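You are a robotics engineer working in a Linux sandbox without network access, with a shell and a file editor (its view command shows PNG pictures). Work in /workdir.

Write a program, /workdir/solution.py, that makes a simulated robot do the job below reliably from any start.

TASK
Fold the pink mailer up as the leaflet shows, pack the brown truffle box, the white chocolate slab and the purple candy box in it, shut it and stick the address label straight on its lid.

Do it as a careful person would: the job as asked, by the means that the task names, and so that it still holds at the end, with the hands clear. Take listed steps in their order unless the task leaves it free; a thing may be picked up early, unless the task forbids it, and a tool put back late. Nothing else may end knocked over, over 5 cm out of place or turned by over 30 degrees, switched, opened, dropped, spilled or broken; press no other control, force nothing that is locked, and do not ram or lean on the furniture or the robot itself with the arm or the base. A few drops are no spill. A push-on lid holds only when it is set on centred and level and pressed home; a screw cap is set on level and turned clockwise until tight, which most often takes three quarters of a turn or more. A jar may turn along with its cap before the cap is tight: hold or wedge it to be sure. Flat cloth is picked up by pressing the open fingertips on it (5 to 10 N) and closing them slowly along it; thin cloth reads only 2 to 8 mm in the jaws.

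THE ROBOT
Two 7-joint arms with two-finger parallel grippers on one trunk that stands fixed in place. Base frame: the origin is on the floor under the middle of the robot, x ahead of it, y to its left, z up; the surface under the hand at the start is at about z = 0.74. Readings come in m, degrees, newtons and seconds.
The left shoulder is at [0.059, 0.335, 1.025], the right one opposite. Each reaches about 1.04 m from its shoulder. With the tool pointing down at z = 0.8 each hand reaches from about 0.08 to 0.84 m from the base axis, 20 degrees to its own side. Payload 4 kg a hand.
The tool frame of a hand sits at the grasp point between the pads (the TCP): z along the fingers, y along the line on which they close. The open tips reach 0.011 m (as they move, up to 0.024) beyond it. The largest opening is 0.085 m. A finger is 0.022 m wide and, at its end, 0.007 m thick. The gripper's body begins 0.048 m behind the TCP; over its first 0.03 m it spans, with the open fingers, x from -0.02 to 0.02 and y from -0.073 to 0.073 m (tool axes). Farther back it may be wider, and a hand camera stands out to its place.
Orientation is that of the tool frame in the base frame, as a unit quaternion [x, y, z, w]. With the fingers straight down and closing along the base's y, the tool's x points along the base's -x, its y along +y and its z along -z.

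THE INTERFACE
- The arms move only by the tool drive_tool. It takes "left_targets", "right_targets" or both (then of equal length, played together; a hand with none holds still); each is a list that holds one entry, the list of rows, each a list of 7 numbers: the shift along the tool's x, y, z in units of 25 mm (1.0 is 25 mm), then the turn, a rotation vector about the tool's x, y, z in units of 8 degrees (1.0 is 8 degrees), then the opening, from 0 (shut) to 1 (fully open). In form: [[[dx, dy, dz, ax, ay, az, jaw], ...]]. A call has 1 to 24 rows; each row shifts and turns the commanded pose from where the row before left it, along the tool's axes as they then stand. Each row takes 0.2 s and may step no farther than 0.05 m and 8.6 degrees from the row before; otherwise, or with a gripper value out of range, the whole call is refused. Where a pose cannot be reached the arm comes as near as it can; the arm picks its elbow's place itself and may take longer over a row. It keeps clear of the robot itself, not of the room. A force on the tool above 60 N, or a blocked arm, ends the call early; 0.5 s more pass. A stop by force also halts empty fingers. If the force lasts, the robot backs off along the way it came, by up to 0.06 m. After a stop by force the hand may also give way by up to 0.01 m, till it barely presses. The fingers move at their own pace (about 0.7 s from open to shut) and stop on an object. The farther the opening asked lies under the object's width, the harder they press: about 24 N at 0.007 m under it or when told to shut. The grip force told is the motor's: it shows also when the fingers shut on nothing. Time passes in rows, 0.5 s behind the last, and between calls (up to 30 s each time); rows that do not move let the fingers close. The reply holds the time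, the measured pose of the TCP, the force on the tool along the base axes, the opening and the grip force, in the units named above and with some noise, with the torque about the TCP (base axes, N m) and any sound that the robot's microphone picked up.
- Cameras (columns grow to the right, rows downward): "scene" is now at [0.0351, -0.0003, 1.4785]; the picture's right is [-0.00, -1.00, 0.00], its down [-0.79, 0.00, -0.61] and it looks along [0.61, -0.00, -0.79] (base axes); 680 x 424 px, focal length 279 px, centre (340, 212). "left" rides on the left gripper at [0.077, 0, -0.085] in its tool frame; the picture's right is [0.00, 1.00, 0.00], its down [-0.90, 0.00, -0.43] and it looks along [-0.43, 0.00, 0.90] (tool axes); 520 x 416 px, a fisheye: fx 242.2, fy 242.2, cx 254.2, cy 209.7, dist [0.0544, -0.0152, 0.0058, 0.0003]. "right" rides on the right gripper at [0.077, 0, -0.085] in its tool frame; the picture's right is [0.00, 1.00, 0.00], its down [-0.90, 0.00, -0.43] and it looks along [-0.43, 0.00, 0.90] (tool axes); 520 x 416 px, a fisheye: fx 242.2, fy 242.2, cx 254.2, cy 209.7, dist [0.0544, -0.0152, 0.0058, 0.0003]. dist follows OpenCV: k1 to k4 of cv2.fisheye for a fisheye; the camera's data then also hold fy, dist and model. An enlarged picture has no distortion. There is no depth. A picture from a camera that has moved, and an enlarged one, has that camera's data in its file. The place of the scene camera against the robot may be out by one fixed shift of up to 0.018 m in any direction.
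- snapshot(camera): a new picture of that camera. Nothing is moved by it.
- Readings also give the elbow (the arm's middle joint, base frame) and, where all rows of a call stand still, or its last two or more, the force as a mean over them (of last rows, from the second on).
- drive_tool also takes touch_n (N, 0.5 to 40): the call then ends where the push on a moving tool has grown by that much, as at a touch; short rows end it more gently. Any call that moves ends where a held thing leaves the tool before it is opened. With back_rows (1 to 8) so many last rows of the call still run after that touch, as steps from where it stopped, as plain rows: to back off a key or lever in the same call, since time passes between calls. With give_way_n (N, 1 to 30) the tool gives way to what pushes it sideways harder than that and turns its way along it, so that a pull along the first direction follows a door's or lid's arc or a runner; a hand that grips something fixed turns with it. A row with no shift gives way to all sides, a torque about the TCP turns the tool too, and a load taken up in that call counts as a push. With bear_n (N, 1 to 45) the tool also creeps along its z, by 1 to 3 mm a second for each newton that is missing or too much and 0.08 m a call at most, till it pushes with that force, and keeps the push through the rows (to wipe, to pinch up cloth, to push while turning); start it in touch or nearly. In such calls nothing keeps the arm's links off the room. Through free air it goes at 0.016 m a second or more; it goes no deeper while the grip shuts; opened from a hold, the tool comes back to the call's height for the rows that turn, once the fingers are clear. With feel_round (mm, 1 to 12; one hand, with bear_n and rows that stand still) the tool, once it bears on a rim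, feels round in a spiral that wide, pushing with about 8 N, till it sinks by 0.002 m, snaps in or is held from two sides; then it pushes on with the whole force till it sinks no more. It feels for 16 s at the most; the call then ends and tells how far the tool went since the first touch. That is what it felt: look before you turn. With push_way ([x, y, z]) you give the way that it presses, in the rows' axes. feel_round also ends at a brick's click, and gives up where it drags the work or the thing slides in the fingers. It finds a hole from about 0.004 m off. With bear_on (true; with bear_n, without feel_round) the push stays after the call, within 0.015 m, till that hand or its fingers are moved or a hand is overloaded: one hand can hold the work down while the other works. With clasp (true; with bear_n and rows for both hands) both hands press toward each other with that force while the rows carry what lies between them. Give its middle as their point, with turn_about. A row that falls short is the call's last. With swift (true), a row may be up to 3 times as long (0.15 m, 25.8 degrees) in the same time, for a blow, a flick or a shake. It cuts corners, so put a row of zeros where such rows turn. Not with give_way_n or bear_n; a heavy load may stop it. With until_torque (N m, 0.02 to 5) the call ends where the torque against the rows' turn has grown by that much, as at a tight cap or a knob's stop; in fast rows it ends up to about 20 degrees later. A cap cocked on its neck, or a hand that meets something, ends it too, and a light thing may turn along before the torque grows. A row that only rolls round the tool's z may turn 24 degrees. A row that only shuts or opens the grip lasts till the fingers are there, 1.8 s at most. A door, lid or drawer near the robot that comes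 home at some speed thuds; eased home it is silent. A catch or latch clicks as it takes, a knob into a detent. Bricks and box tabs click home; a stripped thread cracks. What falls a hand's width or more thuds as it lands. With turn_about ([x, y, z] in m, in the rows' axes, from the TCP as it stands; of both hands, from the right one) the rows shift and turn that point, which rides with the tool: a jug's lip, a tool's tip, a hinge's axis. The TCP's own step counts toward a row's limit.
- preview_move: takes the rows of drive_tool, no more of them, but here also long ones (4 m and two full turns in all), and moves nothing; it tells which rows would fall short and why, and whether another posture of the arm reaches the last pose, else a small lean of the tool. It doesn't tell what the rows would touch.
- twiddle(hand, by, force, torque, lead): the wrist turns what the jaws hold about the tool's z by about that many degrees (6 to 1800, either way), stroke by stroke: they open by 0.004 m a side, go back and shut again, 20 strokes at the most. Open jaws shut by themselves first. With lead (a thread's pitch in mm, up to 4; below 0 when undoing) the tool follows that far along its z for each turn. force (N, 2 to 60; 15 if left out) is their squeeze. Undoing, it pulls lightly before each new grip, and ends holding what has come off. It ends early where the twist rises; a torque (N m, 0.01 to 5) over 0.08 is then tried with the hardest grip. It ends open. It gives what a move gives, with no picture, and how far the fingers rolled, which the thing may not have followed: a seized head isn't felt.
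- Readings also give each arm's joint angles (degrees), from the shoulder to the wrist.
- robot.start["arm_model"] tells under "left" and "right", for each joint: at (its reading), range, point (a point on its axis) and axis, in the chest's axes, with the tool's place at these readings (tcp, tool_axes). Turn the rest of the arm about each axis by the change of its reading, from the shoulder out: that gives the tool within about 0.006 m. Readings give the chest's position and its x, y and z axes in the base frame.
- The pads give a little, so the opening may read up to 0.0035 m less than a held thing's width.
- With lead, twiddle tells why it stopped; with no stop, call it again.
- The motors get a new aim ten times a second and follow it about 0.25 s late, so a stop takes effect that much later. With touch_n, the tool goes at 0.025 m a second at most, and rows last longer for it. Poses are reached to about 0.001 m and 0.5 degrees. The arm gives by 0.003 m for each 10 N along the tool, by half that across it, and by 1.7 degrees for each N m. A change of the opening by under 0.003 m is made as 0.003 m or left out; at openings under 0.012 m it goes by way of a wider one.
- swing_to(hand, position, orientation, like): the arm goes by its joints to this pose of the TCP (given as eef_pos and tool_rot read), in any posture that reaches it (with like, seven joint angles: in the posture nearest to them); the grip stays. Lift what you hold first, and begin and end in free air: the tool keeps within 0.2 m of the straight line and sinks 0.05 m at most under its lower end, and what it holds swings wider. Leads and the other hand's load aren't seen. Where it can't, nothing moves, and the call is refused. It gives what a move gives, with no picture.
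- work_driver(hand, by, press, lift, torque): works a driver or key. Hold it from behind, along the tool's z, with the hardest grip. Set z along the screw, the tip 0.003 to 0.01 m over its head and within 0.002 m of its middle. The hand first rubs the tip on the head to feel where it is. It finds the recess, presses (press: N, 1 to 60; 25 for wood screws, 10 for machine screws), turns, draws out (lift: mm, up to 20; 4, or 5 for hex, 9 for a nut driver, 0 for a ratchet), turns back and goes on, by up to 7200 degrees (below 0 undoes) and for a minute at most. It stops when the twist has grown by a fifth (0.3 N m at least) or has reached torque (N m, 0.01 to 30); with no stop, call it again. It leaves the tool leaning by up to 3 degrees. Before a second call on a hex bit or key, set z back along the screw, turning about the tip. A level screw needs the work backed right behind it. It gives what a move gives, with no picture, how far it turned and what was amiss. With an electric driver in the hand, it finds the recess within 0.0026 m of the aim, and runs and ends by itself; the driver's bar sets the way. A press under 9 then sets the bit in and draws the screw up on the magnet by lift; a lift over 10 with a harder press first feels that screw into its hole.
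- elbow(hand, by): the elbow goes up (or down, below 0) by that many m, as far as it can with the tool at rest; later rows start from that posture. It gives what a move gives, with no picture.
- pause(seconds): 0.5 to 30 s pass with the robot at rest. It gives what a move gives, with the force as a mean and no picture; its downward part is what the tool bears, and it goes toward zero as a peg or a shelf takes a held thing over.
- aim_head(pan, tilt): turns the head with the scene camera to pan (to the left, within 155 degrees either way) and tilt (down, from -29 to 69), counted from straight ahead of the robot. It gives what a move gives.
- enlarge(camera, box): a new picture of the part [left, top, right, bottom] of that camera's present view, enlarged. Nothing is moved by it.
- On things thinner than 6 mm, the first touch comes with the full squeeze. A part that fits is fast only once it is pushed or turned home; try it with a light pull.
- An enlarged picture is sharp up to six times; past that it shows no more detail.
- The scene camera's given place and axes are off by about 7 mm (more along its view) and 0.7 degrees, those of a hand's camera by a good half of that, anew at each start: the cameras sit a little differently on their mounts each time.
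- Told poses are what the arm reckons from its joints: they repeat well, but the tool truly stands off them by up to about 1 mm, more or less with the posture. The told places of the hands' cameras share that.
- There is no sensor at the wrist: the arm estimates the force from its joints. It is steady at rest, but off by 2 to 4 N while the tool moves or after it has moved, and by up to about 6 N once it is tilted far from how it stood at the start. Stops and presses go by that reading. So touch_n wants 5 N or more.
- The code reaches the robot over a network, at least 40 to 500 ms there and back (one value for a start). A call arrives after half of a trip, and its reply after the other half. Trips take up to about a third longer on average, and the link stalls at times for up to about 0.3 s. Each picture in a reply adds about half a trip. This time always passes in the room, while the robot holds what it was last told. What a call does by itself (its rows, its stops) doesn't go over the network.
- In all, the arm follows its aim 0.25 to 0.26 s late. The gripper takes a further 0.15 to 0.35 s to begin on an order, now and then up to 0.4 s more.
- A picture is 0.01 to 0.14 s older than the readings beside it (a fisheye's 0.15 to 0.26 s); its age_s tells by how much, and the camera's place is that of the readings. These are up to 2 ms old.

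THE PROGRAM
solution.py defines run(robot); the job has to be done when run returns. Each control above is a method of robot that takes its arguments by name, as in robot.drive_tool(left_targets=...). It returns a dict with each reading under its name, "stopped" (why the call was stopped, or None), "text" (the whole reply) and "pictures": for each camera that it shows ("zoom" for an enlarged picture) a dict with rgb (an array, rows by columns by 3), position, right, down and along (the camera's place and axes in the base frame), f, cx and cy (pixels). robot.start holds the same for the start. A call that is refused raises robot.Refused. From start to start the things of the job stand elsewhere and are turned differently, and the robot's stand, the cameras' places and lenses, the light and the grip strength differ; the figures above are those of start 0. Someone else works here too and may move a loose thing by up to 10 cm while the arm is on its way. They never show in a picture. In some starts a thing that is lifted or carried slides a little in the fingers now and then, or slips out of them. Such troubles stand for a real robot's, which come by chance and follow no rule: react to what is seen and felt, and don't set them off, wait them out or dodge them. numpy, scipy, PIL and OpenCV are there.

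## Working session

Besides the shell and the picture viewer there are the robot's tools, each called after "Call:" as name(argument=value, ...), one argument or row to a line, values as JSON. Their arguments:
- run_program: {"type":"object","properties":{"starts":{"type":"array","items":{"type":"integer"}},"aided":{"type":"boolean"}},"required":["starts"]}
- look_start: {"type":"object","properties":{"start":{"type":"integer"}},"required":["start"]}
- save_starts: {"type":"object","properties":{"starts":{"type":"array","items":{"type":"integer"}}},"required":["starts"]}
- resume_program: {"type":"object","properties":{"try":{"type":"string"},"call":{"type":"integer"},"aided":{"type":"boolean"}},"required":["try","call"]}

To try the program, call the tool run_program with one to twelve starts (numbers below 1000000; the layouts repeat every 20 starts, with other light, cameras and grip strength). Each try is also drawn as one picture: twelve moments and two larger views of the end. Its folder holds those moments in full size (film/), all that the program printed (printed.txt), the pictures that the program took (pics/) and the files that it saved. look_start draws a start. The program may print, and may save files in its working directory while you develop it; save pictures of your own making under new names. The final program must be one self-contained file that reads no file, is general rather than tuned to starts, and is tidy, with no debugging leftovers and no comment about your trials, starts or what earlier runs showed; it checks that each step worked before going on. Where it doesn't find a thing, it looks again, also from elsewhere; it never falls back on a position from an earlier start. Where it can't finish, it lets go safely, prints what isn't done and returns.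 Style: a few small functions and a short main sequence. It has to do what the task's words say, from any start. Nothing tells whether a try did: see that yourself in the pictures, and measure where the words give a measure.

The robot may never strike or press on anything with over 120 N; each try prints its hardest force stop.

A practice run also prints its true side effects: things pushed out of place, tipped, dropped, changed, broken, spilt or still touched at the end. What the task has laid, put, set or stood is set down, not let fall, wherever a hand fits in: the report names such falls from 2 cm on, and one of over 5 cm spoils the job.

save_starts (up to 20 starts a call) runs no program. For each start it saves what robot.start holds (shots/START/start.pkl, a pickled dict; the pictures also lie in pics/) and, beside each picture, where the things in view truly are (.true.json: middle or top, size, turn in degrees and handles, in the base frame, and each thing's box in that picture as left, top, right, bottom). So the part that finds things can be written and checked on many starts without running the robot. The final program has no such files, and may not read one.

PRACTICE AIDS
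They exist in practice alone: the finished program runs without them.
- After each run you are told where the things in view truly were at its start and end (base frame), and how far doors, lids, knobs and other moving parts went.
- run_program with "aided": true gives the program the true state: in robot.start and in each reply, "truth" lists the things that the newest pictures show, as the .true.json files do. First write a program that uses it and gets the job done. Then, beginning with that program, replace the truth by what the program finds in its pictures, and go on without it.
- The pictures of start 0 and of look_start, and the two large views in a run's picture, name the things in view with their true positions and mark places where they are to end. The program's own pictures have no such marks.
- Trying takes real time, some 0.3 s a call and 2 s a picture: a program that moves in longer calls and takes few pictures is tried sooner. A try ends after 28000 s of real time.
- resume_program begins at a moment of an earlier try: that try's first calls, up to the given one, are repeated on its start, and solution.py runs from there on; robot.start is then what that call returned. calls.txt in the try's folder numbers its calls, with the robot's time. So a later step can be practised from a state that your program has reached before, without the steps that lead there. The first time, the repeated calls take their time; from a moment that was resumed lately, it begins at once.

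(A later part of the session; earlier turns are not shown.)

```bash
cd /workdir && for s in 7 11 1 19 0; do echo "== $s"; cut -c1-260 runs/034_start$s/log.txt; done
```

```text
== 7
settled  t15 l 85,270,252 F-1,2,1 w85.3 r 110,-118,241 F0,-0,-1 w85.3 | d0,0,1 y0 tilt0 BW=-0
settled  t19 l 85,270,252 F-1,2,1 w85.3 r 85,-230,252 F2,-1,-2 w85.3 | d0,0,1 y0 tilt0
lift     t30 l 10,-20,10 F-5,9,38 w0.0 r -73,-30,45 F-12,-2,6 w52.4 | d0,0,1 y0 tilt0 BW=0 FW=46
pinch    t34 l 10,-20,10 F-5,8,39 w0.0 r -66,-30,37 F2,-2,-1 w2.7 | d0,0,1 y0 tilt0 BW=0 FW=75
way [(0.428, -0.028, 12), (0.52, -0.08, 100)]
turned   t45 r 144,-112,96 F0,-3,-2 w30.0 | d102,-47,1 y101 tilt0 BW=0 FW=56
lift     t54 l 240,42,41 F13,-3,7 w52.1 r -16,150,7 F-5,3,37 w0.0 | d-3,-0,2 y-1 tilt0 BW=-0 FW=56 TF=46
pinch    t58 l 243,46,25 F-3,3,0 w2.7 r -16,149,7 F-5,2,37 w0.0 | d-2,-2,2 y-1 tilt0 FW=56 L=3 TF=42
swing    t64 l 28,46,200 F4,0,-2 w3.2 r -15,149,7 F-4,1,36 w0.0 | d-0,-2,6 y-1 tilt1 BW=94 FW=56 LOW=-7 LWT=5 L=6
rest1    t71 l 226,45,97 F1,2,1 w0.0 r -15,151,21 F-3,-3,-1 w0.0 | d-1,-3,2 y-1 tilt0 FW=56 TF=12
peak     t76 l 15,46,32 F24,7,32 w0.0 r -15,150,7 F-5,2,38 w0.0 | d-2,-4,1 y-1 tilt0 BW=145 FW=56 LBE=-10
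held     t82 l 7,45,21 F6,2,9 w0.0 r -16,149,7 F-5,2,38 w0.0 | d-4,-3,1 y-1 tilt0 BW=159 FW=56 LBE=-65
rest     t85 l 136,45,82 F0,1,1 w0.0 r -16,149,7 F-5,1,38 w0.0 | d-3,-5,2 y-2 tilt0 BW=91 LBE=-31 TF=12
pinch    t104 r -66,-48,42 F1,1,4 w3.5 | d7,5,1 y0 tilt0 BW=85 FW=67 RBE=-31
way [(0.513, -0.065, 87), (0.45, -0.04, 6)]
carried  t108 r -7,119,45 F-6,-5,27 w3.5 | d44,58,2 y-92 tilt0 BW=83 FW=87 RBE=-31
ear      t116 l 36,56,20 F-2,1,2 w0.0 | d0,0,1 y0 tilt0 BW=80 FW=87 LBE=158
eared    t123 l -100,170,35 F-1,1,0 w0.0 | d0,0,1 y0 tilt0 BW=79 FW=87 RBE=-31
ear      t127 l -29,60,19 F-1,1,-1 w0.0 | d0,0,1 y0 tilt0 BW=79 FW=87 LBE=86 LFE=156
eared    t131 l -1,171,41 F-1,1,1 w0.0 | d0,0,1 y0 tilt0 FW=87 LBE=86 LFE=89
lift     t138 l -21,180,46 F-1,14,10 w52.9 r -60,-51,45 F5,-4,26 w3.2 | d0,0,2 y-1 tilt0 FW=87 LBE=86 LFE=88 LIW=39 LWT=7
pinch    t142 l -21,182,28 F-1,-2,2 w3.2 r -60,-51,45 F5,-3,26 w3.2 | d0,0,1 y-1 tilt0 BW=79 FW=87 LBE=86 LFE=88 LIW=35 LOW=4 LWT=9
up       t150 l -20,129,92 F-1,0,0 w30.0 | d0,0,2 y-1 tilt0 FW=87 LBE=86 LFE=89 LIW=19 LOW=56
outer    t157 l -20,122,68 F-1,2,0 w49.7 | d0,0,2 y-1 tilt0 FW=87 LBE=89 LFE=89 LIW=18 LOW=87 LWT=3
over     t159 l -20,73,53 F-1,4,2 w50.8 | d0,0,1 y-1 tilt0 BW=80 FW=87 LBE=92 LFE=90 LIW=48 LOW=90 LWT=50
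NOTE t162 stopped in row 6 (left hand): the held thing left the tool; the commanded pose is now the measured one []
down     t164 l -20,86,26 F-2,2,4 w20.5 | d0,0,1 y-1 tilt0 FW=88 LBE=89 LFE=89 LIW=98 LOW=89 LWT=67
squeeze  t166 l -20,90,23 F-1,3,4 w9.7 | d0,0,1 y-1 tilt0 FW=88 LBE=90 LFE=90 LIW=112 LOW=90 LWT=68
locked   t169 l -19,90,102 F-1,-0,-0 w30.5 | d-1,0,2 y-1 tilt0 FW=88 LBE=86 LFE=89 LIW=62 LOW=51 LWT=37
pinch    t176 l -57,47,43 F0,2,6 w9.2 r -29,-200,140 F1,-3,-2 w0.0 | d36,-9,2 y1 tilt0 BW=79 FW=51 LBE=85 LFE=88 LIW=62 LOW=46 LWT=37
way [(0.453, 0.017, 0), (0.45, 0.07, -6)]
carried  t178 l -45,157,44 F-11,-9,28 w10.0 r -30,-200,140 F1,-3,-2 w0.0 | d33,79,3 y-12 tilt1 BW=79 FW=50 LBE=85 LFE=88 LIW=62 LOW=46 LWT=37
ear      t185 r 35,-55,18 F2,-3,-0 w0.0 | d2,3,2 y0 tilt0 BW=80 FW=48 LFE=88 LIW=62 RBE=155
eared    t193 r -99,-169,35 F2,0,-1 w0.0 | d4,4,2 y0 tilt0 FW=47 LBE=85 LFE=88 LIW=62 LOW=46 LWT=37
ear      t197 r -25,-59,20 F5,-5,4 w0.0 | d25,34,5 y11 tilt4 FW=39 LFE=88 LIW=62 LOW=46 LWT=37 RBE=83 RFE=172
eared    t201 r 0,-169,40 F0,-0,-2 w0.0 | d25,32,5 y11 tilt4 FW=39 LFE=88 LIW=62 LOW=46 LWT=37 RFE=97
lift     t208 l -106,60,35 F-2,7,9 w11.9 r -20,-173,42 F0,-7,-0 w50.8 | d-1,2,2 y1 tilt0 FW=36 LFE=88 LIW=62 LOW=46 RBE=83 RFE=97 RIW=39 RWT=15
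pinch    t212 l -105,57,35 F-2,2,9 w11.6 r -21,-183,27 F-2,1,-0 w3.2 | d-0,-1,2 y0 tilt0 FW=36 LFE=88 LIW=62 LOW=46 RBE=83 RFE=97 RIW=34 ROW=3 RWT=11
up       t220 r -20,-129,92 F1,-2,-1 w30.0 | d1,-2,2 y1 tilt0 FW=36 LFE=88 LIW=62 LOW=46 RBE=83 RFE=97 RIW=18 ROW=57 RWT=3
outer    t228 r -20,-122,67 F2,-1,-2 w50.0 | d1,-2,8 y1 tilt7 FW=40 LFE=88 LIW=62 RBE=90 RFE=97 RIW=16 ROW=90 RWT=4
over     t231 r -20,-73,52 F1,-4,2 w48.3 | d2,-1,2 y1 tilt0 FW=33 LFE=88 LIW=62 RBE=125 RFE=98 RIW=34 ROW=97 RWT=57
down     t233 r -19,-83,44 F-4,-8,34 w25.7 | d2,-1,1 y1 tilt0 FW=33 LFE=88 LIW=62 LOW=46 RBE=93 RFE=95 RIW=111 ROW=91 RWT=30
squeeze  t235 r -19,-85,43 F-5,-4,36 w24.3 | d2,-1,1 y1 tilt0 FW=33 LFE=88 LIW=62 LOW=46 RBE=89 RFE=92 RIW=112 ROW=89 RWT=34
locked   t239 r -20,-90,101 F-1,-2,-2 w30.5 | d2,-2,2 y0 tilt1 FW=34 LFE=88 LIW=62 LOW=46 RBE=83 RFE=92 RIW=64 ROW=53 RWT=28
== 11
settled  t6 r 26,-94,266 F-1,-1,2 w85.1 | d0,0,1 y0 tilt0 BW=-0
settled  t10 r -12,-130,252 F-0,-1,1 w85.1 | d0,0,1 y0 tilt0 BW=-0
lift     t19 l -72,29,45 F-9,-1,2 w52.0 r 9,19,11 F-5,-5,44 w0.0 | d0,0,1 y0 tilt0 BW=0 FW=46
pinch    t24 l -65,29,38 F-2,0,2 w3.2 r 10,19,11 F-4,-5,43 w0.0 | d1,1,1 y0 tilt0 BW=0 FW=75
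way [(0.437, -0.147, 50), (0.47, -0.16, 80)]
turned   t34 l -40,-56,96 F-1,-1,-2 w30.1 r -94,-257,223 F1,-2,1 w0.0 | d33,-32,1 y39 tilt0 BW=-0 FW=55
lift     t42 l 240,43,41 F8,0,7 w52.0 r -31,114,7 F-5,2,44 w0.0 | d-1,-0,1 y0 tilt0 FW=55 TF=48
pinch    t46 l 244,46,24 F-5,-1,1 w2.9 r -31,114,7 F-5,2,44 w0.0 | d-1,-0,2 y0 tilt0 FW=55 TF=44
swing    t51 l 28,45,198 F2,2,-10 w3.2 r -30,113,8 F-3,-2,44 w0.0 | d-3,-3,4 y-1 tilt2 FW=55 L=4
rest1    t57 l 227,44,97 F-0,-1,-1 w0.0 r -16,149,20 F-3,-3,2 w0.0 | d-3,-3,1 y-1 tilt0 FW=55 TF=14
peak     t62 l 17,44,32 F21,9,29 w0.0 r -15,149,7 F-2,-0,42 w0.0 | d-4,-3,1 y-1 tilt0 BW=143 FW=55 LBE=-9
held     t68 l 10,43,22 F7,2,11 w0.0 r -16,149,7 F-3,-1,42 w0.0 | d-5,-3,1 y-2 tilt0 BW=156 FW=55 LBE=-55
rest     t71 l 136,44,82 F0,-1,-1 w0.0 r -16,149,7 F-3,-1,42 w0.0 | d-5,-3,2 y-2 tilt0 BW=90 LBE=-26 TF=14
pinch    t82 r -69,-48,39 F0,-4,4 w3.2 | d1,-2,1 y0 tilt0 BW=87 FW=69 RBE=-26
way [(0.47, -0.148, 65), (0.45, -0.13, 6)]
carried  t86 r -50,61,41 F-6,-5,27 w3.2 | d13,23,1 y-70 tilt0 BW=83 FW=88 RBE=-26
ear      t93 l 35,56,17 F0,-1,1 w0.0 | d0,0,1 y0 tilt0 BW=77 FW=88 LBE=159
eared    t100 l -100,170,33 F1,0,-0 w0.0 | d0,0,2 y0 tilt0 BW=77 FW=89
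ear      t103 l -29,59,18 F0,0,-1 w0.0 | d0,0,2 y0 tilt0 BW=77 FW=89 LBE=86 LFE=157
eared    t107 l -1,170,40 F2,-1,-1 w0.0 | d0,0,2 y0 tilt0 FW=88 LBE=86 LFE=88
lift     t114 l -20,181,45 F-1,15,13 w54.1 r -58,-46,41 F3,-8,26 w3.2 | d0,0,2 y0 tilt0 FW=88 LBE=86 LFE=88 LIW=42 LWT=4
pinch    t118 l -20,181,25 F2,-6,-1 w2.9 r -58,-45,41 F3,-7,27 w3.2 | d0,0,1 y-1 tilt0 FW=89 LBE=86 LFE=88 LIW=36 LOW=3 LWT=8
up       t125 l -21,129,90 F-0,-1,-0 w30.1 | d0,0,1 y-1 tilt0 FW=89 LBE=86 LFE=88 LIW=19 LOW=57
outer    t132 l -20,122,66 F-0,-1,-1 w50.4 | d0,0,1 y-1 tilt0 FW=89 LBE=89 LFE=89 LIW=20 LOW=88 LWT=3
over     t135 l -21,73,50 F1,0,2 w49.3 | d0,0,1 y-1 tilt0 FW=89 LBE=95 LFE=90 LIW=41 LOW=90 LWT=59
down     t137 l -20,85,32 F-1,3,17 w23.2 | d0,0,1 y-1 tilt0 FW=89 LBE=92 LFE=90 LIW=102 LOW=90 LWT=55
squeeze  t139 l -19,92,25 F0,6,14 w9.1 | d0,0,1 y-1 tilt0 FW=89 LBE=90 LFE=90 LIW=122 LOW=90 LWT=57
locked   t141 l -20,90,100 F-0,-1,-0 w30.1 | d0,0,1 y-1 tilt0 FW=89 LBE=86 LFE=88 LIW=65 LOW=51 LWT=31
pinch    t149 l -60,48,37 F2,-1,-0 w0.0 r -31,-201,140 F0,-0,1 w0.0 | d46,-17,9 y-4 tilt7 FW=37 LBE=86 LFE=87 LIW=65 LOW=42 LWT=31
== 1
settled  t10 l -186,-177,252 F0,1,1 w85.3 r 121,18,284 F-0,-1,3 w85.3 | d0,0,1 y0 tilt0 BW=-0
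settled  t14 l -186,-177,252 F1,1,2 w85.3 r 192,151,252 F1,-2,2 w85.3 | d0,0,1 y0 tilt0 BW=-0
lift     t21 l -72,30,46 F-10,1,6 w51.6 r 18,36,11 F10,1,41 w0.0 | d0,0,1 y0 tilt0 BW=0 FW=47
pinch    t25 l -66,30,37 F-2,-1,2 w3.2 r 18,36,11 F9,1,41 w0.0 | d0,0,1 y0 tilt0 BW=0 FW=76
way [(0.513, -0.013, 215), (0.52, -0.08, 80)]
turned   t37 l 115,59,97 F-0,1,-1 w29.9 | d41,49,1 y-149 tilt0 BW=-0 FW=58
lift     t45 l 239,44,43 F9,-1,6 w51.6 r -30,115,7 F-5,5,38 w0.0 | d-1,-0,1 y0 tilt0 FW=58 TF=49
pinch    t48 l 242,46,23 F-6,-1,2 w2.9 r -30,115,7 F-5,5,38 w0.0 | d0,0,1 y0 tilt0 FW=58 L=3 TF=43
swing    t53 l 28,47,198 F4,2,-7 w3.2 r -29,114,8 F-5,4,40 w0.0 | d0,-1,5 y-1 tilt3 FW=58 L=5
rest1    t59 l 226,45,97 F-1,0,1 w0.0 r -15,151,20 F0,-1,2 w0.0 | d0,-2,2 y-1 tilt0 FW=58 TF=13
peak     t64 l 17,43,32 F19,12,32 w0.0 r -14,149,7 F-6,2,36 w0.0 | d-1,-2,1 y-1 tilt0 BW=144 FW=58 LBE=-10
held     t70 l 10,43,22 F5,2,12 w0.0 r -15,149,7 F-6,2,36 w0.0 | d-2,-2,1 y-1 tilt0 BW=158 FW=58 LBE=-60
rest     t73 l 136,45,83 F-0,-2,2 w0.0 r -14,149,7 F-5,1,36 w0.0 | d-2,-2,2 y-2 tilt0 BW=90 LBE=-28 TF=14
pinch    t84 r -69,-48,38 F2,1,5 w3.2 | d0,-1,1 y0 tilt0 BW=87 FW=69 RBE=-28
way [(0.508, -0.066, 66), (0.43, -0.04, 6)]
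carried  t87 r -53,136,40 F-1,-2,27 w3.2 | d9,96,1 y-71 tilt0 BW=81 FW=89 RBE=-28
ear      t95 l 34,58,20 F1,2,1 w0.0 | d0,0,2 y0 tilt0 BW=78 FW=89 LBE=154
eared    t101 l -101,173,34 F0,-0,1 w0.0 | d0,0,2 y-1 tilt0 BW=78 FW=89 RBE=-28
ear      t104 l -31,60,19 F3,-0,-0 w0.0 | d0,0,2 y-1 tilt0 BW=78 FW=89 LBE=81 LFE=158
eared    t108 l -2,172,40 F1,1,1 w0.0 | d0,0,2 y-1 tilt0 FW=89 LBE=81 LFE=88
lift     t114 l -21,181,45 F1,14,11 w52.5 r -57,-46,40 F1,-2,27 w3.2 | d0,0,2 y0 tilt0 BW=78 FW=89 LBE=81 LFE=88 LIW=38 LWT=7
pinch    t118 l -21,182,27 F0,-7,1 w3.2 r -57,-46,40 F1,-1,27 w3.2 | d0,0,2 y0 tilt0 BW=78 FW=89 LBE=81 LFE=88 LIW=35 LWT=9
up       t126 l -22,131,91 F1,-1,3 w29.9 | d-1,0,1 y0 tilt0 FW=89 LBE=81 LFE=88 LIW=18 LOW=56
outer    t132 l -22,124,67 F0,-0,0 w49.9 | d-1,0,1 y0 tilt0 FW=89 LBE=88 LFE=89 LIW=18 LOW=86 LWT=3
over     t135 l -23,74,52 F-1,1,2 w48.1 | d-1,0,1 y0 tilt0 BW=79 FW=89 LBE=95 LFE=90 LIW=35 LOW=90 LWT=62
NOTE t138 stopped in row 6 (left hand): the held thing left the tool; the commanded pose is now the measured one []
down     t139 l -20,85,25 F1,-2,4 w22.3 | d0,0,2 y0 tilt0 BW=80 FW=89 LBE=89 LFE=90 LIW=104 LOW=89 LWT=58
squeeze  t146 l -20,90,22 F0,-0,2 w9.3 | d0,0,2 y0 tilt0 BW=81 FW=89 LBE=90 LFE=90 LIW=120 LOW=90 LWT=60
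locked   t149 l -20,90,101 F-0,0,0 w30.4 | d0,0,2 y0 tilt0 FW=89 LBE=81 LFE=88 LIW=70 LOW=52 LWT=33
pinch    t160 l -54,43,48 F2,-6,18 w31.9 r -29,-200,140 F-0,0,1 w0.0 | d5,0,13 y3 tilt12 BW=82 FW=62 LBE=85 LFE=117 LIW=85 LOW=70 LWT=27
way [(0.441, 0.014, 0), (0.45, 0.07, -6)]
carried  t162 l -15,170,35 F-3,4,12 w33.9 r -29,-200,140 F0,2,2 w0.0 | d-25,1,18 y-20 tilt10 LBE=81 LFE=76 LIW=69 LOW=10 RBE=-27
NOTE t167 right hand out of reach, approached as far as the arm can: row 10 (row 10: joint 4 at its end (1 is at the shoulder); short by 0.008 m and 6.0 degrees) [[-55.0, 102.0, -87.0, 145.0, 123.0, 56.0, 59.0]]
ear      t167 r 21,-99,20 F0,-1,3 w0.0 | d-33,-10,1 y-11 tilt0 BW=92 LBE=81 LFE=76 LIW=61 LWT=5 RBE=5
NOTE t168 right hand out of reach, approached as far as the arm can: row 1 (row 1: joint 4 at its end (1 is at the shoulder); short by 0.009 m and 5.0 degrees) [[-54.0, 101.0, -87.0, 145.0, 124.0, 57.0, 58.0]]
eared    t168 r 23,-98,20 F-1,-1,3 w0.0 | d-33,-10,1 y-11 tilt0 BW=92 LBE=81 LFE=76 LIW=61 LWT=5 RBE=5
NOTE t169 right hand out of reach, approached as far as the arm can: row 1 (row 1: joint 4 at its end (1 is at the shoulder); short by 0.025 m and 6.0 degrees) [[-53.0, 100.0, -87.0, 145.0, 123.0, 57.0, 56.0]]
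ear      t169 r 20,-99,19 F-1,-2,4 w0.0 | d-33,-10,1 y-12 tilt0 BW=92 LBE=81 LFE=76 LIW=60 LWT=6 RBE=5
eared    t173 r -0,-170,42 F1,1,2 w0.0 | d-69,15,2 y-26 tilt0 FW=58 LBE=81 LFE=76 LIW=83 RBE=-5
NOTE t175 right hand out of reach, approached as far as the arm can: row 2 (row 2: joint 4 at its end (1 is at the shoulder); short by 0.042 m and 6.0 degrees) [[-47.0, 65.0, -86.0, 145.0, 89.0, 46.0, 50.0]]
NOTE t176 right hand out of reach, approached as far as the arm can: row 1 (row 1: joint 4 at its end (1 is at the shoulder); short by 0.032 m and 4.0 degrees) [[-46.0, 64.0, -86.0, 145.0, 89.0, 46.0, 48.0]]
NOTE t177 right hand out of reach, approached as far as the arm can: row 2 (row 2: joint 4 at its end (1 is at the shoulder); short by 0.009 m and 1.0 degrees) [[-44.0, 64.0, -86.0, 145.0, 89.0, 46.0, 47.0]]
lift     t177 l -45,141,35 F0,1,8 w33.6 r 92,-155,40 F-0,-1,2 w49.6 | d1,-1,2 y0 tilt0 LBE=81 LFE=76 LIW=83 RBE=-5
== 19
settled  t6 l -285,62,252 F2,-0,0 w85.3 r 31,-198,300 F-0,1,0 w85.3 | d0,0,1 y0 tilt0 BW=-0
settled  t10 l -285,62,252 F2,-0,1 w85.3 r 148,-189,252 F-0,1,1 w85.3 | d0,0,1 y0 tilt0 BW=-0
lift     t16 l -74,31,43 F-15,-2,9 w52.4 r 18,26,10 F3,-9,29 w0.0 | d0,0,1 y0 tilt0 BW=0 FW=44
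pinch    t20 l -65,31,35 F3,2,1 w3.1 r 18,26,10 F3,-9,29 w0.0 | d0,0,1 y0 tilt0 BW=0 FW=75
way [(0.584, -0.038, -47), (0.53, -0.14, 80)]
turned   t32 l 92,-166,94 F1,-1,0 w30.1 | d57,-99,1 y140 tilt0 BW=0 FW=58
lift     t39 l 242,44,40 F10,1,6 w51.2 r -29,114,7 F-5,4,36 w0.0 | d-1,-0,2 y-1 tilt0 BW=-0 FW=58 TF=46
pinch    t43 l 244,47,23 F-4,-3,0 w3.1 r -29,114,7 F-5,4,37 w0.0 | d0,0,2 y0 tilt0 BW=0 FW=58 TF=44
swing    t48 l 29,47,195 F2,5,-7 w3.1 r -28,113,7 F-3,2,36 w0.0 | d0,-2,2 y-1 tilt0 BW=95 FW=58 L=5
rest1    t53 l 227,45,96 F0,-2,0 w0.0 r -15,150,20 F0,-1,0 w0.0 | d0,-2,2 y-1 tilt0 BW=43 FW=58 TF=13
peak     t59 l 17,37,28 F6,-8,7 w0.0 r -13,159,-1 F-2,15,22 w0.0 | d-60,19,19 y-22 tilt15 BW=90 FW=57 LOW=-23
held     t64 l 14,41,25 F2,-4,3 w0.0 r -13,159,-1 F-3,15,21 w0.0 | d-67,22,21 y-24 tilt16 BW=89 FW=57 LOW=-23
rest     t68 l 137,45,80 F0,-2,-0 w0.0 r -13,158,-1 F-2,14,21 w0.0 | d-70,22,31 y-26 tilt17 BW=47 FW=57 LOW=-17 TF=13
pinch    t77 r -69,-48,38 F-2,-1,0 w0.0 | d9,-180,27 y39 tilt25 BW=38 FW=66 LOW=-4
== 0
settled  t6 r -72,-53,277 F0,0,-1 w85.3 | d0,0,1 y0 tilt0 BW=-0
settled  t10 r -15,-180,252 F-1,-1,-2 w85.3 | d0,0,1 y0 tilt0
lift     t19 l 10,-20,10 F-5,10,30 w0.0 r -73,-31,43 F-13,-2,7 w53.7 | d0,0,1 y0 tilt0 BW=0 FW=44
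pinch    t24 l 10,-20,10 F-5,9,30 w0.0 r -65,-31,36 F-3,0,0 w2.7 | d1,0,1 y0 tilt0 BW=0 FW=75
way [(0.52, -0.076, 11), (0.55, -0.11, 80)]
turned   t34 r 54,-103,95 F-0,1,-3 w30.0 | d38,-28,1 y81 tilt0 BW=-0 FW=56
lift     t42 l 240,43,40 F8,-0,3 w52.1 r -32,114,7 F-6,4,38 w0.0 | d-1,-0,1 y-1 tilt0 BW=-0 FW=56 TF=48
pinch    t46 l 244,46,24 F-2,0,-2 w3.2 r -32,114,7 F-6,3,38 w0.0 | d-1,-0,2 y-1 tilt0 BW=0 FW=56 L=3 TF=44
swing    t51 l 29,47,196 F2,4,-7 w3.2 r -31,113,7 F-5,1,39 w0.0 | d-2,-2,3 y-2 tilt1 BW=93 FW=56 L=5
rest1    t56 l 227,45,97 F4,0,-2 w0.0 r -17,150,19 F-2,-2,-4 w0.0 | d-2,-2,2 y-2 tilt0 BW=42 FW=56 TF=14
peak     t62 l 21,45,35 F8,3,5 w0.0 r -16,149,7 F-5,4,39 w0.0 | d-2,-3,2 y-2 tilt0 BW=138 FW=56
held     t67 l 19,45,34 F5,1,3 w0.0 r -16,149,7 F-4,3,39 w0.0 | d-2,-3,2 y-2 tilt0 BW=140 FW=56 LBE=-8
rest     t70 l 138,45,82 F3,0,-2 w0.0 r -16,148,7 F-4,3,39 w0.0 | d-2,-3,2 y-2 tilt0 BW=79 FW=56 TF=14
pinch    t81 r -71,-48,37 F2,-0,2 w3.2 | d-1,-1,1 y0 tilt0 BW=76 FW=69
way [(0.547, -0.099, 67), (0.5, -0.09, 6)]
carried  t85 r -65,93,39 F-4,-2,18 w3.2 | d-2,54,1 y-72 tilt0 BW=70 FW=88
ear      t91 l 35,56,20 F-3,-3,0 w0.0 | d0,0,1 y0 tilt0 BW=70 FW=89 LBE=152
eared    t98 l -100,171,34 F0,-0,0 w0.0 | d0,0,1 y0 tilt0 BW=68 FW=89
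ear      t101 l -29,60,18 F1,1,1 w0.0 | d0,0,1 y0 tilt0 BW=68 FW=89 LBE=81 LFE=157
eared    t105 l -0,171,39 F1,-2,-1 w0.0 | d0,0,1 y-1 tilt0 FW=89 LBE=81 LFE=87
lift     t111 l -19,180,45 F-3,15,11 w53.7 r -57,-48,39 F1,-4,18 w3.2 | d0,0,1 y0 tilt0 BW=68 FW=89 LBE=81 LFE=87 LIW=40 LWT=6
pinch    t115 l -20,182,26 F0,-6,-2 w3.2 r -57,-48,39 F1,-3,18 w3.2 | d0,0,2 y0 tilt0 BW=68 FW=89 LBE=81 LFE=87 LIW=34 LOW=3 LWT=9
up       t122 l -21,129,91 F-1,0,1 w30.0 | d0,0,1 y0 tilt0 FW=89 LBE=81 LFE=87 LIW=19 LOW=57
outer    t129 l -20,122,67 F-1,0,1 w50.5 | d0,0,1 y0 tilt0 FW=89 LBE=89 LFE=89 LIW=17 LOW=88
over     t131 l -21,72,52 F1,1,2 w48.9 | d0,0,1 y0 tilt0 BW=68 FW=89 LBE=99 LFE=90 LIW=40 LOW=90 LWT=57
down     t133 l -20,79,39 F-6,1,26 w32.1 | d0,0,1 y0 tilt0 BW=68 FW=89 LBE=92 LFE=90 LIW=104 LOW=90 LWT=33
squeeze  t135 l -21,81,39 F-6,-2,28 w30.8 | d0,0,1 y0 tilt0 BW=68 FW=89 LBE=89 LFE=90 LIW=109 LOW=89 LWT=31
locked   t138 l -20,90,101 F-0,0,-0 w30.0 | d0,0,1 y0 tilt0 FW=89 LBE=81 LFE=87 LIW=59 LOW=50 LWT=27
```

```bash
cd /workdir && ls runs/031_start9 runs/033_start9 && for d in 031_start9 033_start9 033_start49 032_start9; do echo "== $d"; grep -v '^variant' runs/$d/printed.txt | tail -22 | cut -c1-250; done; grep -n "def side_wall" -A42 dev/f_walls.py
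```

```text
runs/031_start9:
calls.txt
film
film.png
joints.txt
pics
printed.txt
solution.py

runs/033_start9:
aims.txt
calls.txt
film
film.png
joints.txt
pics
printed.txt
solution.py
== 031_start9
 SEE outer [0.442, -0.055, 0.751] -85.0 2 BW=65 FW=91 LBE=-22 LFE=92 LIW=15 LLW=0 LOW=90 LWT=1 RFE=-1 ROW=1
over t128 l [-8.0, 49.1, 68.3] F [2, -1, 0] w 0.0
 SEE over [0.442, -0.055, 0.751] -85.0 1 BW=66 FW=90 LBE=-22 LFE=90 LIW=36 LOW=90 LWT=58 L=0 RFE=-1 ROW=1
 SEE over [0.442, -0.055, 0.751] -85.0 1 BW=66 FW=90 LBE=-22 LFE=90 LIW=36 LOW=90 LWT=58 L=0 RFE=-1 ROW=1
down t131 l [-7.6, 74.5, 60.4] F [1, 3, 9] w 45.6
 SEE down [0.442, -0.055, 0.75] -85.0 1 BW=69 FW=90 LBE=-22 LFE=89 LIW=34 LLW=0 LOW=88 LWT=68 RFE=-1 ROW=1
down t131 l [-8.9, 74.2, 45.8] F [3, -1, 0] w 45.1
 SEE down [0.442, -0.055, 0.751] -85.0 1 BW=68 FW=90 LBE=-23 LFE=90 LIW=33 LLW=0 LOW=89 LWT=86 RFE=-1 ROW=1
down t133 l [-8.3, 75.3, 36.1] F [1, -1, -1] w 41.9
 SEE down [0.442, -0.055, 0.751] -85.0 1 BW=67 FW=90 LBE=-23 LFE=89 LIW=32 LLW=0 LOW=89 LWT=98 RFE=-1 ROW=1
down t134 l [-8.3, 77.5, 29.9] F [2, -3, 0] w 37.6
 SEE down [0.442, -0.055, 0.751] -85.0 1 BW=67 FW=90 LBE=-23 LFE=89 LIW=42 LLW=0 LOW=89 LWT=98 RFE=-1 ROW=1
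down t135 l [-8.1, 81.5, 25.7] F [1, -3, -1] w 30.7
 SEE down [0.442, -0.055, 0.751] -85.0 1 BW=67 FW=90 LBE=-23 LFE=90 LIW=54 LLW=0 LOW=89 LWT=98 RFE=-1 ROW=1
down t137 l [-8.3, 84.1, 23.7] F [1, -4, -1] w 23.7
 SEE down [0.441, -0.054, 0.751] -85.0 1 BW=67 FW=90 LBE=-23 LFE=90 LIW=63 LLW=0 LOW=89 LWT=98 RFE=-1 ROW=1
 SEE down [0.441, -0.054, 0.751] -85.0 1 BW=67 FW=90 LBE=-23 LFE=90 LIW=63 LLW=0 LOW=89 LWT=98 RFE=-1 ROW=1
squeeze t139 l [-7.8, 91.2, 25.7] F [1, 0, 5] w 9.1
 SEE squeeze [0.442, -0.054, 0.751] -85.0 1 BW=66 FW=90 LBE=-22 LFE=90 LIW=110 LLW=0 LOW=90 LWT=70 RFE=-1 ROW=1
 SEE squeezed [0.442, -0.054, 0.751] -85.0 1 BW=66 FW=90 LBE=-22 LFE=90 LIW=110 LLW=0 LOW=90 LWT=70 RFE=-1 ROW=1
 SEE done [0.441, -0.054, 0.751] -85.0 1 BW=65 FW=91 LFE=90 LIW=101 LLW=0 LOW=90 LWT=79 RFE=-1 ROW=1 RWT=-0
 SEE done [0.441, -0.054, 0.751] -85.0 1 BW=65 FW=91 LFE=90 LIW=101 LLW=0 LOW=90 LWT=79 RFE=-1 ROW=1 RWT=-0
== 033_start9
outer t202 r [-19.4, -101.3, 50.5] F [-2, -6, 1] w 0.0
 SEE outer [0.451, 0.059, 0.75] -95.0 0 FW=90 LFE=90 LIW=100 LOW=90 LWT=79 RBE=0 RFE=91 RIW=16 ROW=90 RWT=1
over t205 r [-19.9, -49.3, 68.4] F [-1, 0, 1] w 0.0
 SEE over [0.451, 0.059, 0.75] -95.0 0 BW=-0 FW=90 LFE=90 LIW=100 LOW=90 LWT=79 RFE=90 RIW=39 ROW=90 RWT=53
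NOTE stopped in row 5 (right hand): the held thing left the tool; the commanded pose is now the measured one []
down t211 r [-19.4, -82.1, 49.2] F [-5, -19, 24] w 50.4
 SEE down [0.451, 0.061, 0.749] -95.0 0 FW=89 LFE=90 LIW=100 LOW=90 LWT=79 RBE=0 RFE=106 RIW=48 ROW=91 RWT=76
down t212 r [-16.8, -85.2, 34.7] F [-4, -22, 26] w 49.3
 SEE down [0.453, 0.066, 0.749] -94.0 0 FW=89 LFE=90 LIW=100 LOW=90 LWT=79 RBE=0 RFE=94 RIW=64 ROW=91 RWT=96
down t214 r [-16.4, -84.8, 31.7] F [-4, -11, 30] w 50.9
 SEE down [0.453, 0.067, 0.749] -94.0 0 FW=89 LFE=90 LIW=100 LOW=90 LWT=79 RBE=0 RFE=94 RIW=64 ROW=91 RWT=96
squeeze t215 r [-16.3, -84.8, 31.4] F [-2, -4, 25] w 50.9
 SEE squeeze [0.453, 0.066, 0.749] -94.0 0 FW=90 LFE=90 LIW=100 LOW=90 LWT=79 RBE=0 RFE=94 RIW=64 ROW=90 RWT=96
allow a turn about the tool's z of: [190.0, -210.0]
chest position: [-0.0005, 0.0003, 1.0248]
chest axes: [[1.0, 0.0, 0.0004], [0.0, 1.0, -0.0002], [-0.0004, 0.0002, 1.0]]
head pan, tilt: [-2.3, 58.0]
NOTE right hand out of reach, approached as far as the arm can: row 1 (row 1: the arm can't take that pose from this posture; short by 0.0 m and 4.0 degrees) [[58.0, 40.0, 32.0, 104.0, 144.0, -43.0, -11.0]]
NOTE stopped in row 2 (right hand): the held thing left the tool; the commanded pose is now the measured one []
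 SEE done [0.451, 0.058, 0.75] -95.0 1 BW=-0 FW=89 LFE=90 LIW=100 LOW=90 LWT=79 RFE=87 RIW=64 ROW=52 RWT=50
 SEE done [0.451, 0.058, 0.75] -95.0 1 BW=-0 FW=89 LFE=90 LIW=100 LOW=90 LWT=79 RFE=87 RIW=64 ROW=52 RWT=50
 SEE box [0.45, 0.059, 0.75] -95.0 0 LBE=1 LFE=90 LIW=100 LLW=1 LOW=90 LWT=79 RWT=50
== 033_start49
rest t129 l [-19.9, 193.2, 142.6] F [0, 0, 0] w 0.0
 SEE rest [0.44, -0.052, 0.75] -85.0 0 BW=-0 FW=90 LFE=87 LIW=16 LOW=44 LWT=1 RFE=-20 RIW=-0 ROW=0 RWT=0
outer t134 l [-20.1, 101.9, 49.5] F [1, 6, -3] w 0.0
 SEE outer [0.44, -0.052, 0.75] -85.0 0 BW=-0 FW=90 LBE=1 LFE=91 LIW=16 LOW=90 LWT=1 RFE=-20 ROW=0 RWT=0
over t136 l [-20.4, 49.6, 67.2] F [-1, 0, 3] w 0.0
 SEE over [0.44, -0.053, 0.749] -85.0 0 BW=-0 FW=90 LBE=1 LFE=90 LIW=38 LOW=90 LWT=56 RFE=-20 ROW=0 RWT=0
down t141 l [-20.4, 81.4, 51.0] F [-5, 11, 17] w 51.6
 SEE down [0.44, -0.053, 0.749] -85.0 0 BW=-0 FW=90 LBE=1 LFE=108 LIW=32 LOW=91 LWT=84 RFE=-20 ROW=0 RWT=0
down t143 l [-20.5, 85.9, 29.9] F [-3, 12, 8] w 63.2
 SEE down [0.44, -0.053, 0.749] -85.0 0 BW=-0 FW=90 LBE=1 LFE=96 LIW=43 LOW=91 LWT=98 RFE=-20 ROW=0 RWT=0
down t144 l [-20.4, 88.6, 24.0] F [-2, 5, 6] w 60.8
 SEE down [0.44, -0.053, 0.749] -85.0 0 BW=-0 FW=90 LBE=1 LFE=94 LIW=54 LOW=90 LWT=99 RFE=-20 ROW=0 RWT=0
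squeeze t155 l [-20.6, 90.4, 23.4] F [-1, 2, 5] w 56.4
 SEE squeeze [0.44, -0.053, 0.749] -85.0 0 BW=-0 FW=90 LBE=1 LFE=93 LIW=60 LOW=90 LWT=99 RFE=-20 ROW=0 RWT=-0

left joints allow a turn about the tool's z of: [100.0, -360.0]
chest position: [-0.0, -0.0, 1.0248]
chest axes: [[1.0, 0.0, 0.0002], [0.0, 1.0, 0.0], [-0.0002, 0.0, 1.0]]
head pan, tilt: [0.6, 56.7]
NOTE stopped in row 3 (left hand): the held thing left the tool; the commanded pose is now the measured one []
 SEE done [0.44, -0.053, 0.749] -85.0 0 BW=0 FW=90 LFE=87 LIW=34 LOW=52 LWT=58 RFE=-20 RIW=-0 ROW=0 RWT=-0
 SEE done [0.44, -0.053, 0.75] -85.0 0 BW=-0 FW=90 LFE=87 LIW=34 LOW=52 LWT=58 RFE=-20 RIW=-0 ROW=0 RWT=-0
== 032_start9
 SEE up [0.452, 0.061, 0.75] -95.0 0 FW=90 LFE=87 LIW=65 LOW=46 LWT=28 RBE=90 RFE=90 RIW=16 ROW=90 RWT=3
rest t191 r [-7.7, -193.0, 142.4] F [0, 2, -1] w 0.0
 SEE rest [0.452, 0.061, 0.75] -95.0 0 BW=68 FW=90 LBE=80 LFE=87 LIW=65 LOW=46 LWT=28 RFE=87 RIW=16 RWT=1
outer t195 r [-7.1, -101.9, 49.9] F [1, -5, -2] w 0.0
 SEE outer [0.452, 0.061, 0.75] -95.0 0 FW=90 LFE=87 LIW=65 LOW=46 LWT=28 RBE=90 RFE=91 RIW=16 ROW=90 RWT=1
over t198 r [-7.9, -48.5, 67.9] F [0, 0, 2] w 0.0
 SEE over [0.452, 0.061, 0.749] -95.0 0 FW=90 LFE=87 LIW=65 LOW=46 LWT=28 RBE=98 RFE=90 RIW=39 ROW=90 RWT=53
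down t201 r [-6.9, -73.2, 47.0] F [0, 0, 3] w 45.6
 SEE down [0.452, 0.061, 0.749] -95.0 0 FW=90 LFE=87 LIW=65 LOW=46 LWT=28 RBE=95 RFE=90 RIW=73 ROW=90 RWT=46
down t202 r [-6.9, -75.0, 39.5] F [-2, 1, 17] w 39.2
 SEE down [0.452, 0.061, 0.749] -95.0 0 FW=90 LFE=87 LIW=65 LOW=46 LWT=28 RBE=93 RFE=92 RIW=96 ROW=90 RWT=37
down t204 r [-6.7, -78.4, 38.3] F [-5, 4, 28] w 32.8
 SEE down [0.452, 0.061, 0.749] -95.0 0 FW=90 LFE=87 LIW=65 LOW=46 LWT=28 RBE=89 RFE=90 RIW=109 ROW=89 RWT=30
squeeze t206 r [-6.7, -78.5, 38.4] F [-4, 9, 26] w 32.3
 SEE squeeze [0.452, 0.061, 0.749] -95.0 0 FW=90 LFE=87 LIW=65 LOW=46 LWT=28 RBE=89 RFE=90 RIW=111 ROW=90 RWT=28
 allow a turn about the tool's z of: [360.0, -90.0]
chest position: [-0.0003, 0.0001, 1.0248]
chest axes: [[1.0, 0.0, 0.0006], [0.0, 1.0, -0.0001], [-0.0006, 0.0001, 1.0]]
head pan, tilt: [-2.3, 58.0]
NOTE stopped in row 3 (right hand): the held thing left the tool; the commanded pose is now the measured one []
 SEE done [0.451, 0.058, 0.75] -95.0 0 FW=90 LFE=87 LIW=65 LOW=46 LWT=28 RBE=80 RFE=87 RIW=63 RLW=1 RWT=26
 SEE done [0.451, 0.058, 0.75] -95.0 0 FW=89 LFE=87 LIW=65 LOW=46 LWT=28 RBE=80 RFE=87 RIW=63 RLW=1 RWT=26
94:def side_wall(a,B,side):
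95-    Wk='left' if side>0 else 'right'; c=Wk[0].upper()
96-    X=-0.02
97-    G=Hinge(B,X,side*(HALF_Y+OUTER+RIM),90*side,-90*side); K=Hinge(B,X,side*HALF_Y,90*side,-90*side)
98-    s=G.pad((INNER+0.007,0),8)
99-    a.expect(f'FW {c}IW {c}WT {c}OW')
100-    a.go(Wk,raised(s,0.04),raised(s,0.02),step=0.045)
101-    print('lifted',lift_edge(a,Wk,G,INNER,50,0.009,None)); a.log('lift')
102-    a.go(Wk,G.pad((0.05,0.044),16),G.pad((0.07,0.028),28),G.pad((0.067,0.006),40),
103-         *[G.pad(polar(INNER-0.002,t),l,d) for t,l,d in ((18,40,.012),(32,40,.02))],G.pinch(48,0.033,0.02),*[G.pinch(48,0.033)]*3,step=0.02); a.log('pinch')
104-    pin=lambda o,phi,w=0:K.pinch(phi,0.033,w,polar(OUTER+RIM-0.004*min(1,o/30),o))
105-    a.go(Wk,*[pin(o,np.interp(o,[0,45,90],[48,93,110])) for o in np.linspace(0,90,11)[1:]],*stay(pin(90,110),1)); a.log('up')
106-    a.go(Wk,*[pin(o,phi) for o,phi in ((75,100),(60,88))],*stay(pin(60,88,0.03),0.8)); a.go(Wk,a.backed(Wk,0.045),K.at((0.1,0.14),20,0)); a.log('rest',[Wk])
107-    def Q(t,gap=0.0,r=0.052):
108-        return K.at(polar(r,t)+polar(0.0075+gap,t-90),np.interp(t,[40,90],[52,20]),0,vec(0,0,TIP-0.005))
109-    a.expect('FW',**{c+'OW':50,c+'IW':18})
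110-    a.go(Wk,K.at((0.12,0.07),45,0),Q(35,0.008))
111-    a.expect(f'FW {c}IW {c}WT {c}OW')
112-    a.go(Wk,*[Q(t) for t in (45,55,65,75,85,90)]); a.log('outer',[Wk])
113-    a.go(Wk,*[K.at((x,z),l,0) for x,z,l in ((0.004,0.075,20),(-0.008,0.088,15),(-0.025,0.088,10),(-0.04,0.075,5),(-0.044,0.064,0))],step=0.01); a.log('over',[Wk])
114-    def astride(w,z): return K.at((0.0035-w/2,z),0,w,(0,0,finger_reach(w)))
115-    def inner(w,x,z): return K.at((x+w/2,z),0,w,(0,0,finger_reach(w)))
116-    a.go(Wk,*[inner(w,-0.042,0.072) for w in (0.015,0.03,0.048,0.048,0.048)])
117-    for part in (((0.046,0.055),(0.045,0.045)),((0.043,0.035),(0.037,0.028)),((0.03,0.023),(0.022,0.02))):
118-        a.go(Wk,*[astride(w,z) for w,z in part],step=0.007); a.log('down',[Wk])
119-    a.go(Wk,*[K.at((-0.0035,0.02),0,w) for w in (0.014,0.006,0,0,0)]); a.log('squeeze',[Wk]); print(a.read['text'][-200:])
120-    a.grip(Wk,0.03); a.go(Wk,K.at((-0.0035,0.11),0,0.03)); a.snap(Wk,'done'); a.see('done',r=0.15)
121-    a.expect('FW',**{c+'OW':90,c+'IW':90,c+'WT':90})
122-
123-def slide(a,B,path):
124-    a.go('right',*[Hinge(Frame((x,y,ZB),yaw),-HALF_X,-0.03,180,-90).pinch(76,0.034) for x,y,yaw in path],step=0.03); a.log('slid')
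125-    return a.setM(Frame((*path[-1][:2],ZB),path[-1][2]))
126-
127-def swap(a,B,hand,to):
128-    old=other(hand); side=SIDE[hand]
129-    g=lambda F,w=0,z=0.04,back=0:F.pose((-HALF_X,0.035*side+back*0.53*side,z+back*0.85),attitude(90*side,32,90*side),w)
130-    a.expect('FW')
131-    a.move({old:[*stay((None,None,0.03),0.6),a.backed(old,0.06)],hand:[B.pose((-0.04,0.09*side,0.13),attitude(40*side,15,90*side),0.035)]})
132-    fly(a,{old:[B.pose((-0.06,-0.17*side,0.14),attitude(-150*side,20,-90*side),0),B.pose((-0.03,-0.2*side,0.14),attitude(-20*side,20,-90*side),0)],hand:[g(B,0.035,back=0.07)]})
133-    a.go(hand,g(B,0.035),*stay(g(B),1.0)); a.log('pinch',[hand])
134-    F=Frame((*to[:2],ZB),to[2])
135-    if a.fake: a.robot.pan={}
136-    a.go(hand,g(F),g(F,z=0.032),step=0.03); a.log('moved',[hand])
```

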